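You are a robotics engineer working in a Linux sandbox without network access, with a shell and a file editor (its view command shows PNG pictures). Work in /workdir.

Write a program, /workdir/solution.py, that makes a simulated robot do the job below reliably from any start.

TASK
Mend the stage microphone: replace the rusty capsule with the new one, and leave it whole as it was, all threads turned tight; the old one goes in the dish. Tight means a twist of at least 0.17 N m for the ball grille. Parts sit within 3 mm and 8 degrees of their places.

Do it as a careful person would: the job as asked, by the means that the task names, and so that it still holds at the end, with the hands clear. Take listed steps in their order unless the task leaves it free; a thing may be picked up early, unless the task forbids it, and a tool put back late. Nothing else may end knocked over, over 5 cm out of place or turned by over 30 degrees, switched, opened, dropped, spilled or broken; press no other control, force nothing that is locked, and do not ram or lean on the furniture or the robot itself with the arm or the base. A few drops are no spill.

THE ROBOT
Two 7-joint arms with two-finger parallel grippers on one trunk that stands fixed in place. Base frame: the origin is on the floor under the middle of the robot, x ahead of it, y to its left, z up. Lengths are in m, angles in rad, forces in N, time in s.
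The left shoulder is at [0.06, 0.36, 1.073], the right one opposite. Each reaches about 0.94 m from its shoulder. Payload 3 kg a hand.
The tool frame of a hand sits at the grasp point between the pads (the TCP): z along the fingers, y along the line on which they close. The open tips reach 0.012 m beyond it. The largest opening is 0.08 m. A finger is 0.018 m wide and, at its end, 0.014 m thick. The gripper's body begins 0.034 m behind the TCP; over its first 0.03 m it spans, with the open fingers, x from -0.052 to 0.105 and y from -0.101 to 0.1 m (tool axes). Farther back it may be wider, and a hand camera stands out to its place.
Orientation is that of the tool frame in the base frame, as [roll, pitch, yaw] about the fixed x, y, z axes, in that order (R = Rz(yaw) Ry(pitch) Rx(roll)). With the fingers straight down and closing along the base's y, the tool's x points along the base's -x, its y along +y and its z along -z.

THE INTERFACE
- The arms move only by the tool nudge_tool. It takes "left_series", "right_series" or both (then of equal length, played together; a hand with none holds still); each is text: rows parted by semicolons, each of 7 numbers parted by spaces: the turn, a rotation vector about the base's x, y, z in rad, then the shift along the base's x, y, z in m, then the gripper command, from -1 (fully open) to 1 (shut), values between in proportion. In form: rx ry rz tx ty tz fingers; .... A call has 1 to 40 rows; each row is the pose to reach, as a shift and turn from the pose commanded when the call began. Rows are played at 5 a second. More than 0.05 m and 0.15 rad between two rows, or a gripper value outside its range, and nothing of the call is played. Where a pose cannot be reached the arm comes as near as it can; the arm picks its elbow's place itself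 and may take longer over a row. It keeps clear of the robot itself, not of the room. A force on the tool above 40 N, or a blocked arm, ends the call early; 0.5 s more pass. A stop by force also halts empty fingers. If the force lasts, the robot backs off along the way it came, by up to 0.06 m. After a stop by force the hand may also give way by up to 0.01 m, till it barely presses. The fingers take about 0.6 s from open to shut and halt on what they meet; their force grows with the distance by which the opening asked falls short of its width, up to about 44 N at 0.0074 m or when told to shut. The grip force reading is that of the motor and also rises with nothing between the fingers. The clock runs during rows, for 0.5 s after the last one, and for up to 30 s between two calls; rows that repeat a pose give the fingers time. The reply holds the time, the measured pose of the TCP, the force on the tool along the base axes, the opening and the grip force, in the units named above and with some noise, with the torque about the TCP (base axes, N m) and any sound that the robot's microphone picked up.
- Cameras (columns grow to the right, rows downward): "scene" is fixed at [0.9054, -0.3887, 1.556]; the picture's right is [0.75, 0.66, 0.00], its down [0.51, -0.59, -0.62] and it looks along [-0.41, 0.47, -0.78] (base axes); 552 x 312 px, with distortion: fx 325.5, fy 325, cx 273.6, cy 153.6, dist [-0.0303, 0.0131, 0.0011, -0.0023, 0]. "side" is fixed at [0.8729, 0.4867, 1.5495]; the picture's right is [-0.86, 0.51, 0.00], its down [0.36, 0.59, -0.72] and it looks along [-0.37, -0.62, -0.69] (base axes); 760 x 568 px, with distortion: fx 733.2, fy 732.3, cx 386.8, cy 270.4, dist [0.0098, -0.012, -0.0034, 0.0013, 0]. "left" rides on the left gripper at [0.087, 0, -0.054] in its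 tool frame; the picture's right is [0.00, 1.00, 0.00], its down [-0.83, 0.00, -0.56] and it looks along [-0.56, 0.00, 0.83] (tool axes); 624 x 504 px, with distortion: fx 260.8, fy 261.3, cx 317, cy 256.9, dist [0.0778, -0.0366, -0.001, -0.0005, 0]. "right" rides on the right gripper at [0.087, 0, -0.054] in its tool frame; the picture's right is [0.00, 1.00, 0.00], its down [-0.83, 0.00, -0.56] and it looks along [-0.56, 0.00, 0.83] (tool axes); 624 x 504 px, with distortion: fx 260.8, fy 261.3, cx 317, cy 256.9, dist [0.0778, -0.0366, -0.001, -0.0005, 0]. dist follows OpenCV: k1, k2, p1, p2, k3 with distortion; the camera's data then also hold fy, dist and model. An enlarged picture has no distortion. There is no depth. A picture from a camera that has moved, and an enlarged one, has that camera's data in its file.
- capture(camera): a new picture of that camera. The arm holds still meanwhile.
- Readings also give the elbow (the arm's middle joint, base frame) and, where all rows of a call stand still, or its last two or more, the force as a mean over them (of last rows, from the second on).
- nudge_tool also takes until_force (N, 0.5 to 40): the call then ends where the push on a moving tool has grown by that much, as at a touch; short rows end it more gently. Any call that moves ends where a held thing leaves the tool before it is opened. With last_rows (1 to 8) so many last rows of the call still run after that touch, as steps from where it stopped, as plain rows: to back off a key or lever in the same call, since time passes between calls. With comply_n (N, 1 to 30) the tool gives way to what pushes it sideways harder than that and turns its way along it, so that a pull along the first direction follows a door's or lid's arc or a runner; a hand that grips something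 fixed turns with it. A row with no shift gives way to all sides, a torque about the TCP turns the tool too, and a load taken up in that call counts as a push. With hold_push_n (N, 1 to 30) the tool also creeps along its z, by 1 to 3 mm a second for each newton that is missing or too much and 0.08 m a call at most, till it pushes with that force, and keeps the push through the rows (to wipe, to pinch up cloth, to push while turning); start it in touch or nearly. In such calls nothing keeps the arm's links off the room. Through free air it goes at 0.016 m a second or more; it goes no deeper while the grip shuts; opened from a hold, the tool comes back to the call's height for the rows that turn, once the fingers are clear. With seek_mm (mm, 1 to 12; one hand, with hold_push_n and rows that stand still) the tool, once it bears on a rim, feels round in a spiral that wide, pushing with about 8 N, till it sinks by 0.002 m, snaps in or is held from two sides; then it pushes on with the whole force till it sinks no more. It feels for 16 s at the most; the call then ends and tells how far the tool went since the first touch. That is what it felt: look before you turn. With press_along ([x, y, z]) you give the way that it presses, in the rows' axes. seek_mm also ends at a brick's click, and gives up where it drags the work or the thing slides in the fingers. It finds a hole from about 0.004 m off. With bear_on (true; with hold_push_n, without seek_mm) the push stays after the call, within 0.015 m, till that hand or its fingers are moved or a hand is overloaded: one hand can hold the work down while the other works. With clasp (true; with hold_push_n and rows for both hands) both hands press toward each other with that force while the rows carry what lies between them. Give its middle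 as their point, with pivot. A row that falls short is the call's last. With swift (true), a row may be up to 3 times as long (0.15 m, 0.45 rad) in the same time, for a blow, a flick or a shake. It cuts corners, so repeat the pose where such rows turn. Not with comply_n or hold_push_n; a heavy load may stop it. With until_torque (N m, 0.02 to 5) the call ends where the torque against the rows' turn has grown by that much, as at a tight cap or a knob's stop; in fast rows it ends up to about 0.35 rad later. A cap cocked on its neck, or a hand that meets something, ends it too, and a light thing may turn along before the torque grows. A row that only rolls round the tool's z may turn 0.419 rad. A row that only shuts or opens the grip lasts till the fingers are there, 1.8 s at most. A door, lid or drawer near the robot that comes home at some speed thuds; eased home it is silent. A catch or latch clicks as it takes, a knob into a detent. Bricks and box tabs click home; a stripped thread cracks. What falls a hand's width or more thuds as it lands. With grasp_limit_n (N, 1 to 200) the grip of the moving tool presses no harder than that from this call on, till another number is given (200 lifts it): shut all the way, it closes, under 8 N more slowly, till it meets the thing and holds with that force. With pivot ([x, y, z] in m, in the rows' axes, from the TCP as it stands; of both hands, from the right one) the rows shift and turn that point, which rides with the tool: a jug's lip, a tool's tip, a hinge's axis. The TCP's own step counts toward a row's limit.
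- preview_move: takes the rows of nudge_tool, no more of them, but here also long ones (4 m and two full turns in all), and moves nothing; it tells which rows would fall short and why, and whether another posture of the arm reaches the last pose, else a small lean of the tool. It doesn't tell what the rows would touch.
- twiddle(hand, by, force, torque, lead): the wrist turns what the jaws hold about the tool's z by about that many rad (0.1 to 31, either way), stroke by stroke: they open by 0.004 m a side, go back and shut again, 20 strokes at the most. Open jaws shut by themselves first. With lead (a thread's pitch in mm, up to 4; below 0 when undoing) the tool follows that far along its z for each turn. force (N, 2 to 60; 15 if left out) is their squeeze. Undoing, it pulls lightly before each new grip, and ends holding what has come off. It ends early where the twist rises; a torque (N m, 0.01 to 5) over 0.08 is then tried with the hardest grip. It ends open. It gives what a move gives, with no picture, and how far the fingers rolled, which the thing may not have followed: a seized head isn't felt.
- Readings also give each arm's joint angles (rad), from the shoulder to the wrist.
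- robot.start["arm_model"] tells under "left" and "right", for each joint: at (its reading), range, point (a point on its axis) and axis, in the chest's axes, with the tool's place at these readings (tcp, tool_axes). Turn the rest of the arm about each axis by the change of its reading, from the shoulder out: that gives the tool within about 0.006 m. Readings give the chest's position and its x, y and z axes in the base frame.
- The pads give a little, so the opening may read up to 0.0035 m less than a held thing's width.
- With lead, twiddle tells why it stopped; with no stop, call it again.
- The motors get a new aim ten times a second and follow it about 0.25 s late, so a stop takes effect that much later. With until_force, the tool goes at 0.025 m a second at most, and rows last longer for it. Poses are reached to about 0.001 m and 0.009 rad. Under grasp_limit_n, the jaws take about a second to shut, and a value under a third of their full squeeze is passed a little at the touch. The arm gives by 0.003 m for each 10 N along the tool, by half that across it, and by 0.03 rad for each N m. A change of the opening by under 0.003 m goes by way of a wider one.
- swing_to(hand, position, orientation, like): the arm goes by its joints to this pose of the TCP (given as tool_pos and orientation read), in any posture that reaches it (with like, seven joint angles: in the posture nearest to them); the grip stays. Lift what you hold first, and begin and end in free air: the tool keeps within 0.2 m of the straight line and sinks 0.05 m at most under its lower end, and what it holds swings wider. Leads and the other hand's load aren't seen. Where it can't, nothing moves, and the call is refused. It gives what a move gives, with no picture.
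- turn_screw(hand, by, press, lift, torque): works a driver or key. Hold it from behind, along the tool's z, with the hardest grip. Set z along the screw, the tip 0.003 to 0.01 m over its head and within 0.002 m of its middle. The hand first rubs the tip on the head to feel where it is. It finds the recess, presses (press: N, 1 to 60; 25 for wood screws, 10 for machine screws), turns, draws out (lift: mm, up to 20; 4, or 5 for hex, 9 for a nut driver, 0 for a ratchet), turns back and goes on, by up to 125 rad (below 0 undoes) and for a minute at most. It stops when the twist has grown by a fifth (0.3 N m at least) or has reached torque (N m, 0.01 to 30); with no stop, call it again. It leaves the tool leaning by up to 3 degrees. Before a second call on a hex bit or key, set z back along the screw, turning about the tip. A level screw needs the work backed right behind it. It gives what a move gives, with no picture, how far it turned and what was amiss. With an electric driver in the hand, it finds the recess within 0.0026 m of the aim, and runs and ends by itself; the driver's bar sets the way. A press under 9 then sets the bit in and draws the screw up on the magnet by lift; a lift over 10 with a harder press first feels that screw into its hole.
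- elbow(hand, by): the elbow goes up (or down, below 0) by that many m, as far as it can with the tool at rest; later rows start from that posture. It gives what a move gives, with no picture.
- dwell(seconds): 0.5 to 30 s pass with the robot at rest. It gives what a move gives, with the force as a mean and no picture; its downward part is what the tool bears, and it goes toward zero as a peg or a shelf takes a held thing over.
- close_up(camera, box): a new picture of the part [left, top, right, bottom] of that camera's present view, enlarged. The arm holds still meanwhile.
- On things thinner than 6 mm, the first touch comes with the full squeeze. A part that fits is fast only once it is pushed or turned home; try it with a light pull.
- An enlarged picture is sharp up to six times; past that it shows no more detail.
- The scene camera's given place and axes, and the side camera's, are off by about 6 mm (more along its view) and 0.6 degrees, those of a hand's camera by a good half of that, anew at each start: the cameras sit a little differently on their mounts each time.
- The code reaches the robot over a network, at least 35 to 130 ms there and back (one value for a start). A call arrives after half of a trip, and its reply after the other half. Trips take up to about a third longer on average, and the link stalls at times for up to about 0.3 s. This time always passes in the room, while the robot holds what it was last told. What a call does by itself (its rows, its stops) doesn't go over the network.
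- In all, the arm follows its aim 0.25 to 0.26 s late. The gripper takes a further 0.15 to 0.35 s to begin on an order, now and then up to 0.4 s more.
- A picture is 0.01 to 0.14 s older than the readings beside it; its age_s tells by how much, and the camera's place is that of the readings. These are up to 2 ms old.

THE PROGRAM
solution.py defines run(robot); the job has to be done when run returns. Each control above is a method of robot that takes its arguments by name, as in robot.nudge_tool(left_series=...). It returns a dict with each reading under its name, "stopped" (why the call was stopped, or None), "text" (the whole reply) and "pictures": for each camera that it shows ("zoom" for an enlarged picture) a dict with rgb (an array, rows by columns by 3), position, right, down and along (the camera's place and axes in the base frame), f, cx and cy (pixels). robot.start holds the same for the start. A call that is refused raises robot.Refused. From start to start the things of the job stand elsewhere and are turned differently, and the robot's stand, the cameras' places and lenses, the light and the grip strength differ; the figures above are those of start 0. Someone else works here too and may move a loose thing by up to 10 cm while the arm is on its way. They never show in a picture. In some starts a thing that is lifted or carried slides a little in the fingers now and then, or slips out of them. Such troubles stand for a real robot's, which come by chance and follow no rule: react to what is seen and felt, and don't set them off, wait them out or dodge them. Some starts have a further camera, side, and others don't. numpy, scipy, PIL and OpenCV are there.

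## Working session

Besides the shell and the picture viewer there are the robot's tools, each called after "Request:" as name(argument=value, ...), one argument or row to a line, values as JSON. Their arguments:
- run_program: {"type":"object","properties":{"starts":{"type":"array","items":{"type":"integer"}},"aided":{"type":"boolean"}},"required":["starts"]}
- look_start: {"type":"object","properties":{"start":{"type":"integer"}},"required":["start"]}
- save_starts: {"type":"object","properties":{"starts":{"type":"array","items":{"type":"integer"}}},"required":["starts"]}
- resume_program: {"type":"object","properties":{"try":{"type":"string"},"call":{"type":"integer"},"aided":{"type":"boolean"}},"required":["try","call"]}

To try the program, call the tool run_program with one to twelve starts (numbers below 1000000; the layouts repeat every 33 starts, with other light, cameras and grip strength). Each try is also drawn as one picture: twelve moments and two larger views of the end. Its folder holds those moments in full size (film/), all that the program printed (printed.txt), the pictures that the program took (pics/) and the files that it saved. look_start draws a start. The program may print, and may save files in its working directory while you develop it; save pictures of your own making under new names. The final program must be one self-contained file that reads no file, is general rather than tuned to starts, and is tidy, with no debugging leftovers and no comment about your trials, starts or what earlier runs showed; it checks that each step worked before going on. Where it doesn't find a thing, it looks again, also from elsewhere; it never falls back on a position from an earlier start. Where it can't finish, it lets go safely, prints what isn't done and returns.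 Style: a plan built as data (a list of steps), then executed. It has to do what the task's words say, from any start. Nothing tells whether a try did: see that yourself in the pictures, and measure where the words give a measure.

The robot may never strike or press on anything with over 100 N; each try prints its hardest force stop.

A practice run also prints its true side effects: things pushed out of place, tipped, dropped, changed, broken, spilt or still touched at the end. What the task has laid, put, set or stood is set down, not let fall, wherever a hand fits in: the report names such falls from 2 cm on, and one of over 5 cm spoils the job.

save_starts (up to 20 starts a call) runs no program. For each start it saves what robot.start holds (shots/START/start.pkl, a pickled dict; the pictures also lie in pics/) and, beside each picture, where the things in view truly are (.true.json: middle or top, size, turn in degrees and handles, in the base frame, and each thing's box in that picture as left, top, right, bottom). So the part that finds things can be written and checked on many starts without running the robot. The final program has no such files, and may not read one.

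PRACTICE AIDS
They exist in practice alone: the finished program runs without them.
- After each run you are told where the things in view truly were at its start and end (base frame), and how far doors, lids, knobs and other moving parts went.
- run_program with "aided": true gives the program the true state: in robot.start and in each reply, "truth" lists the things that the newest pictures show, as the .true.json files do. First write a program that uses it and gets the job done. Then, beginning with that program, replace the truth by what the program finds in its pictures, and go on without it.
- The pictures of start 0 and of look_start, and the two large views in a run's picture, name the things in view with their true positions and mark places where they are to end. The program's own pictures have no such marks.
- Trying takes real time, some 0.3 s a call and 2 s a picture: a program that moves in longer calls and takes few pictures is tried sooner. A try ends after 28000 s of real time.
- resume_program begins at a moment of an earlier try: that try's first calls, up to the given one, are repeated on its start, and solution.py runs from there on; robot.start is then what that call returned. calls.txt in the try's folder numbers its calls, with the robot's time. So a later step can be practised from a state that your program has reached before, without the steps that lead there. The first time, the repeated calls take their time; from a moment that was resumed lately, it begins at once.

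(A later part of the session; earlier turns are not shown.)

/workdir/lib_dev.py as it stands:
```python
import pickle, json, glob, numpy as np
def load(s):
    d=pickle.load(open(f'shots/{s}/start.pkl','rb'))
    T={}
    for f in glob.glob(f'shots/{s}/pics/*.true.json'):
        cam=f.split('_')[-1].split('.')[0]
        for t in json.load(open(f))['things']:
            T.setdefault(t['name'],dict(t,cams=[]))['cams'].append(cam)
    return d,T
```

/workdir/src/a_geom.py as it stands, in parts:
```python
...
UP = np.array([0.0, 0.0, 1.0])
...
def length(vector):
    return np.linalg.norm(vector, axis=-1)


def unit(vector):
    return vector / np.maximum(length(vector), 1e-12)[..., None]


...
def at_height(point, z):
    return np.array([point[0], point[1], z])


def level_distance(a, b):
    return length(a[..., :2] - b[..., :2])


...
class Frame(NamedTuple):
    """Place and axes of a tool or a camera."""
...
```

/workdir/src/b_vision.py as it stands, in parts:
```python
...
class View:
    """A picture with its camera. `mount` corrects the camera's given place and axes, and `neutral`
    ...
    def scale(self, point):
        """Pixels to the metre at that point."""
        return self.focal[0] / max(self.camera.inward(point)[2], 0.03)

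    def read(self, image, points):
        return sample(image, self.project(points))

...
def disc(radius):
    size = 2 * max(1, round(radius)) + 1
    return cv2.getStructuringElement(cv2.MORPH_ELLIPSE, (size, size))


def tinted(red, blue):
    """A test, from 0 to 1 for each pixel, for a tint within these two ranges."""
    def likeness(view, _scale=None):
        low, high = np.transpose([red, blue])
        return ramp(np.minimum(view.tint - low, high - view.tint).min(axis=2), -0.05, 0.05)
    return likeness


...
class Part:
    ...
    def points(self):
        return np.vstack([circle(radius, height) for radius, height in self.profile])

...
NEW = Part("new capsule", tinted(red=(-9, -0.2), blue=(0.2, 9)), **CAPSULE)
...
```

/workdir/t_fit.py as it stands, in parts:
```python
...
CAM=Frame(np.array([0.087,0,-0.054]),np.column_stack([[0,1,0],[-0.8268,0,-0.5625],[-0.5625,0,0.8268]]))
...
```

```bash
cd /workdir; cat > src/c_map.py <<'EOF'

# ------------------------------------------------------------------------------- maps of the desk

DESK = 0.75
CELL = 0.003
GRID = np.stack(np.meshgrid(np.arange(0.35, 1.15, CELL), np.arange(-0.45, 0.75, CELL), [DESK],
                            indexing="ij"), axis=-1)[:, :, 0]
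STAND_RADIUS, STAND_HEIGHT = 0.058, 0.010
DISH_RADIUS, DISH_HEIGHT, DISH_FLOOR, DISH_AREA = 0.047, 0.022, 0.004, 0.013
DISH_RED = tinted(red=(0.6, 9), blue=(-0.7, 0.2))


def cell_of(points):
    index = np.round((points[..., :2] - GRID[0, 0, :2]) / CELL).astype(int)
    return tuple(np.moveaxis(np.clip(index, 0, np.array(GRID.shape[:2]) - 1), -1, 0))


def from_above(view, image, height=0.0):
    return view.read(image, GRID + height * UP)


def desk_colour(view):
    """Brightness and tint of the desk, which is the commonest dark thing in the view."""
    brightness, tint = from_above(view, view.brightness), from_above(view, view.tint)
    dark = (brightness > 1) & (brightness < np.percentile(brightness[brightness > 1], 60))
    return np.median(brightness[dark]), np.median(tint[dark], axis=0)


def bare_pixels(view):
    brightness, tint = desk_colour(view)
    return (view.brightness < brightness + 0.55) & (length(cv2.blur(view.tint, (3, 3)) - tint) < 0.22)


def clutter_heights(views):
    """For each cell, the lowest height at which some view sees past it onto the bare desk."""
    heights = np.full(GRID.shape[:2], 0.25)
    bare = [bare_pixels(view) for view in views]
    for height in np.linspace(0.48, 0, 13) ** 2:
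        heights[sum(from_above(view, mask, height) > 0.9 for view, mask in zip(views, bare)) > 0] = height
    return ndimage.median_filter(heights, 3)


def peaks(score, least, count=3):
    """The places of the highest summits of a map."""
    rows, columns = np.nonzero((score == ndimage.maximum_filter(score, 15)) & (score > least))
    best = np.argsort(-score[rows, columns])[:count]
    return list(GRID[rows[best], columns[best]])


def patch_score(likeness, inner, outer):
    """How well a patch fills a circle of the inner radius about each cell and ends at the outer one."""
    reach = int(outer / CELL) + 3
    distance = CELL * np.hypot(*np.mgrid[-reach:reach + 1, -reach:reach + 1])
    inside, around = distance < inner, (distance > outer) & (distance < reach * CELL)
    return cv2.filter2D(likeness, -1, inside / inside.sum() - around / around.sum())


def part_score(part, views):
    maps = [from_above(view, part.likeness(view, view.scale(at_height(view.tool.origin, DESK))), part.middle)
            for view in views]
    return np.max([patch_score(likeness, part.radius, 1.6 * part.radius) for likeness in maps], axis=0)


def stand_score(views):
    """How well each cell is the middle of a light disc as large as the microphone's stand."""
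    reach = int(STAND_RADIUS / CELL) + 2
    offsets = CELL * np.moveaxis(np.mgrid[-reach:reach + 1, -reach:reach + 1], 0, -1)
    rim = np.abs(length(offsets) - STAND_RADIUS) < CELL
    inward = -unit(offsets) * (rim / rim.sum())[..., None]
    scores = []
    for view in views:
        slope = np.dstack(np.gradient(from_above(view, view.brightness, STAND_HEIGHT)))
        slope /= length(slope)[..., None] + 0.05
        scores.append(sum(cv2.filter2D(slope[..., k], -1, inward[..., k]) for k in (0, 1)))
    return np.max(scores, axis=0)


def dish_in(views):
    """The middle of the dish's floor, or None."""
    red = np.max([from_above(view, DISH_RED(view), DISH_HEIGHT / 2) for view in views], axis=0) > 0.5
    solid = ndimage.binary_opening(ndimage.binary_closing(red, disc(4)), disc(5))
    patches = ndimage.label(solid)[0]
    for place in peaks(patch_score(solid.astype(np.float32), DISH_RADIUS, 1.7 * DISH_RADIUS), 0.5):
        patch = solid & (patches == patches[cell_of(place)])
        if 0.7 < patch.sum() * CELL ** 2 / DISH_AREA < 1.5:
            return GRID[patch].mean(axis=0) + DISH_FLOOR * UP
    return None

EOF
cat > t_map.py <<'EOF'
from t_fit import *
from lib_dev import load
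exec(open('src/c_map.py').read())
def wide(p):
    v=View(p,np.zeros(6),np.zeros(2),None); A=v.camera.axes@CAM.axes.T
    return View(p,np.zeros(6),desk_colour(v)[1],Frame(v.camera.origin-A@CAM.origin,A))
if __name__=='__main__':
  ims=[]
  for s in range(53):
    d,T=load(s); V=[wide(d['pictures'][c]) for c in ('left','right','scene')]
    out=f'{s} '
    for n,sc in (('ball grille',stand_score(V[:2])),('new capsule',part_score(NEW,V[:2]))):
        P=peaks(sc,0.1); out+=' | '+' '.join('%d:%.2f'%(level_distance(p,np.array(T[n]['centre']))*1e3,sc[cell_of(p)]) for p in P)
    for W in (V[:2],V[:1],V[1:2]):
        q=dish_in(W); out+=' | dish '+('None' if q is None else '%d'%(level_distance(q,np.array(T['scrap']['top']))*1e3))
    print(out)
    if s in (1,6,8,13,21,40):
        t=time.time(); H=clutter_heights(V); im=from_above(V[0],V[0].picture['rgb'])[...,::-1].astype(np.uint8)
        ims.append(np.hstack([im,cv2.applyColorMap(np.uint8(np.sqrt(H/0.25)*255),cv2.COLORMAP_TURBO)]))
  print(time.time()-t)
  cv2.imwrite('v/a.png',np.vstack([np.hstack(ims[k:k+2]) for k in (0,2,4)]))
EOF
python t_map.py
```

```text
0  | 4:0.80 411:0.49 444:0.46 | 495:0.96 607:0.90 197:0.89 | dish 6 | dish 9 | dish 3
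1  | 3:0.76 272:0.57 314:0.47 | 617:0.99 307:0.95 670:0.90 | dish 6 | dish 5 | dish 14
2  | 5:0.76 337:0.51 508:0.51 | 244:0.98 546:0.97 18:0.84 | dish 1 | dish 5 | dish 5
3  | 6:0.77 454:0.56 235:0.51 | 622:0.98 311:0.95 7:0.89 | dish 4 | dish 3 | dish 5
4  | 2:0.79 400:0.51 275:0.50 | 736:0.97 347:0.93 618:0.90 | dish 5 | dish 5 | dish 0
5  | 6:0.79 250:0.52 468:0.47 | 651:0.99 342:0.93 744:0.85 | dish 2 | dish 1 | dish 5
6  | 10:0.77 420:0.56 418:0.50 | 553:0.99 250:0.95 12:0.82 | dish 2 | dish 8 | dish 7
7  | 7:0.77 206:0.49 422:0.45 | 586:0.99 255:0.93 708:0.91 | dish 7 | dish 8 | dish 4
8  | 7:0.79 425:0.59 221:0.48 | 507:1.00 220:0.97 424:0.95 | dish 5 | dish 5 | dish 4
9  | 1:0.79 454:0.55 435:0.47 | 649:0.99 1:0.94 343:0.92 | dish 1 | dish 2 | dish 4
10  | 8:0.79 206:0.58 311:0.57 | 449:0.97 133:0.90 554:0.89 | dish 6 | dish 6 | dish 9
11  | 3:0.78 261:0.55 410:0.55 | 358:0.98 3:0.90 617:0.90 | dish 2 | dish 3 | dish 6
12  | 3:0.78 184:0.56 437:0.51 | 335:0.92 8:0.89 324:0.86 | dish 0 | dish 4 | dish 6
13  | 3:0.76 398:0.59 307:0.48 | 567:0.97 270:0.91 628:0.89 | dish 2 | dish 2 | dish 1
14  | 10:0.77 251:0.53 279:0.49 | 637:0.99 321:0.96 249:0.87 | dish 2 | dish 3 | dish 4
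15  | 7:0.79 398:0.46 328:0.46 | 7:0.99 580:0.99 269:0.90 | dish 6 | dish 6 | dish 2
16  | 1:0.77 505:0.59 255:0.54 | 533:0.97 15:0.97 567:0.93 | dish 6 | dish 8 | dish 4
17  | 7:0.77 212:0.55 258:0.52 | 555:0.99 647:0.96 257:0.93 | dish 7 | dish 9 | dish 7
18  | 2:0.81 437:0.57 261:0.54 | 583:0.95 691:0.89 280:0.87 | dish 4 | dish 1 | dish 4
19  | 1:0.77 264:0.53 446:0.51 | 616:0.99 7:0.92 309:0.90 | dish 7 | dish 7 | dish 6
20  | 2:0.77 464:0.56 446:0.47 | 196:0.96 166:0.79 14:0.79 | dish 8 | dish 8 | dish 4
21  | 1:0.77 253:0.56 369:0.46 | 2:0.97 765:0.96 447:0.93 | dish 7 | dish 9 | dish 2
22  | 7:0.76 418:0.60 225:0.53 | 587:0.97 259:0.95 10:0.79 | dish 9 | dish 11 | dish 3
23  | 4:0.75 220:0.51 232:0.50 | 326:0.96 18:0.91 595:0.75 | dish 3 | dish 0 | dish 8
24  | 4:0.79 281:0.53 505:0.45 | 398:0.97 73:0.95 11:0.79 | dish 7 | dish 7 | dish 1
25  | 3:0.77 443:0.52 426:0.49 | 323:0.95 670:0.93 330:0.81 | dish 1 | dish 2 | dish 4
26  | 1:0.79 419:0.53 197:0.51 | 3:1.00 401:0.93 680:0.78 | dish 5 | dish 5 | dish 3
27  | 2:0.77 476:0.54 248:0.53 | 265:0.95 690:0.83 5:0.82 | dish 1 | dish 4 | dish 3
28  | 4:0.81 296:0.49 183:0.45 | 294:0.93 1:0.91 522:0.86 | dish 6 | dish 7 | dish 4
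29  | 6:0.76 423:0.51 418:0.50 | 782:0.99 380:0.92 13:0.87 | dish 8 | dish 9 | dish 6
30  | 0:0.75 345:0.47 284:0.44 | 646:0.98 324:0.96 668:0.90 | dish 15 | dish 17 | dish 5
31  | 5:0.77 447:0.59 154:0.50 | 632:0.95 294:0.94 0:0.83 | dish 8 | dish 9 | dish 4
32  | 4:0.79 405:0.53 394:0.48 | 4:0.98 306:0.95 614:0.83 | dish 1 | dish 2 | dish 8
33  | 5:0.79 262:0.52 489:0.48 | 493:0.99 194:0.91 607:0.91 | dish 7 | dish 7 | dish 5
34  | 2:0.75 257:0.56 271:0.47 | 620:0.97 306:0.94 317:0.81 | dish 7 | dish 7 | dish 4
35  | 4:0.77 391:0.50 208:0.49 | 561:0.99 253:0.94 6:0.80 | dish 4 | dish 4 | dish 7
36  | 5:0.77 404:0.48 472:0.47 | 629:1.00 316:0.94 665:0.89 | dish 2 | dish 4 | dish 1
37  | 4:0.81 212:0.49 391:0.43 | 739:0.98 661:0.98 728:0.87 | dish 2 | dish 9 | dish 1
38  | 4:0.75 285:0.53 455:0.48 | 653:0.99 340:0.94 312:0.82 | dish 7 | dish 8 | dish 5
39  | 5:0.76 254:0.53 394:0.49 | 566:0.99 255:0.93 19:0.82 | dish 3 | dish 9 | dish 4
40  | 1:0.76 437:0.54 501:0.52 | 285:0.88 5:0.81 558:0.75 | dish 2 | dish 3 | dish 8
41  | 2:0.79 446:0.49 446:0.47 | 211:0.93 416:0.84 10:0.80 | dish 3 | dish 5 | dish 4
42  | 1:0.79 428:0.55 242:0.49 | 643:0.98 680:0.93 338:0.91 | dish 4 | dish 6 | dish 1
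43  | 4:0.80 473:0.52 524:0.51 | 150:0.88 155:0.83 9:0.81 | dish 5 | dish 11 | dish 4
44  | 3:0.74 389:0.45 197:0.44 | 357:0.96 6:0.80 708:0.77 | dish 4 | dish 5 | dish 4
45  | 6:0.78 198:0.54 230:0.52 | 656:0.98 2:0.92 343:0.90 | dish 6 | dish 9 | dish 2
46  | 7:0.77 240:0.52 202:0.50 | 270:0.96 266:0.85 9:0.81 | dish 7 | dish 9 | dish 3
47  | 6:0.78 252:0.57 523:0.54 | 316:0.97 6:0.83 635:0.69 | dish 14 | dish 15 | dish 3
48  | 3:0.79 358:0.49 511:0.45 | 578:0.99 677:0.89 272:0.88 | dish 2 | dish 3 | dish 1
49  | 6:0.81 432:0.54 180:0.47 | 522:0.99 220:0.97 3:0.87 | dish 2 | dish 4 | dish 2
50  | 0:0.76 379:0.54 461:0.54 | 549:0.99 260:0.92 288:0.82 | dish 7 | dish 5 | dish 9
51  | 4:0.78 405:0.51 437:0.50 | 583:0.98 287:0.91 691:0.89 | dish 5 | dish 8 | dish 8
52  | 9:0.81 245:0.54 489:0.49 | 308:0.96 7:0.84 301:0.81 | dish 6 | dish 8 | dish 5
3.214832067489624
```

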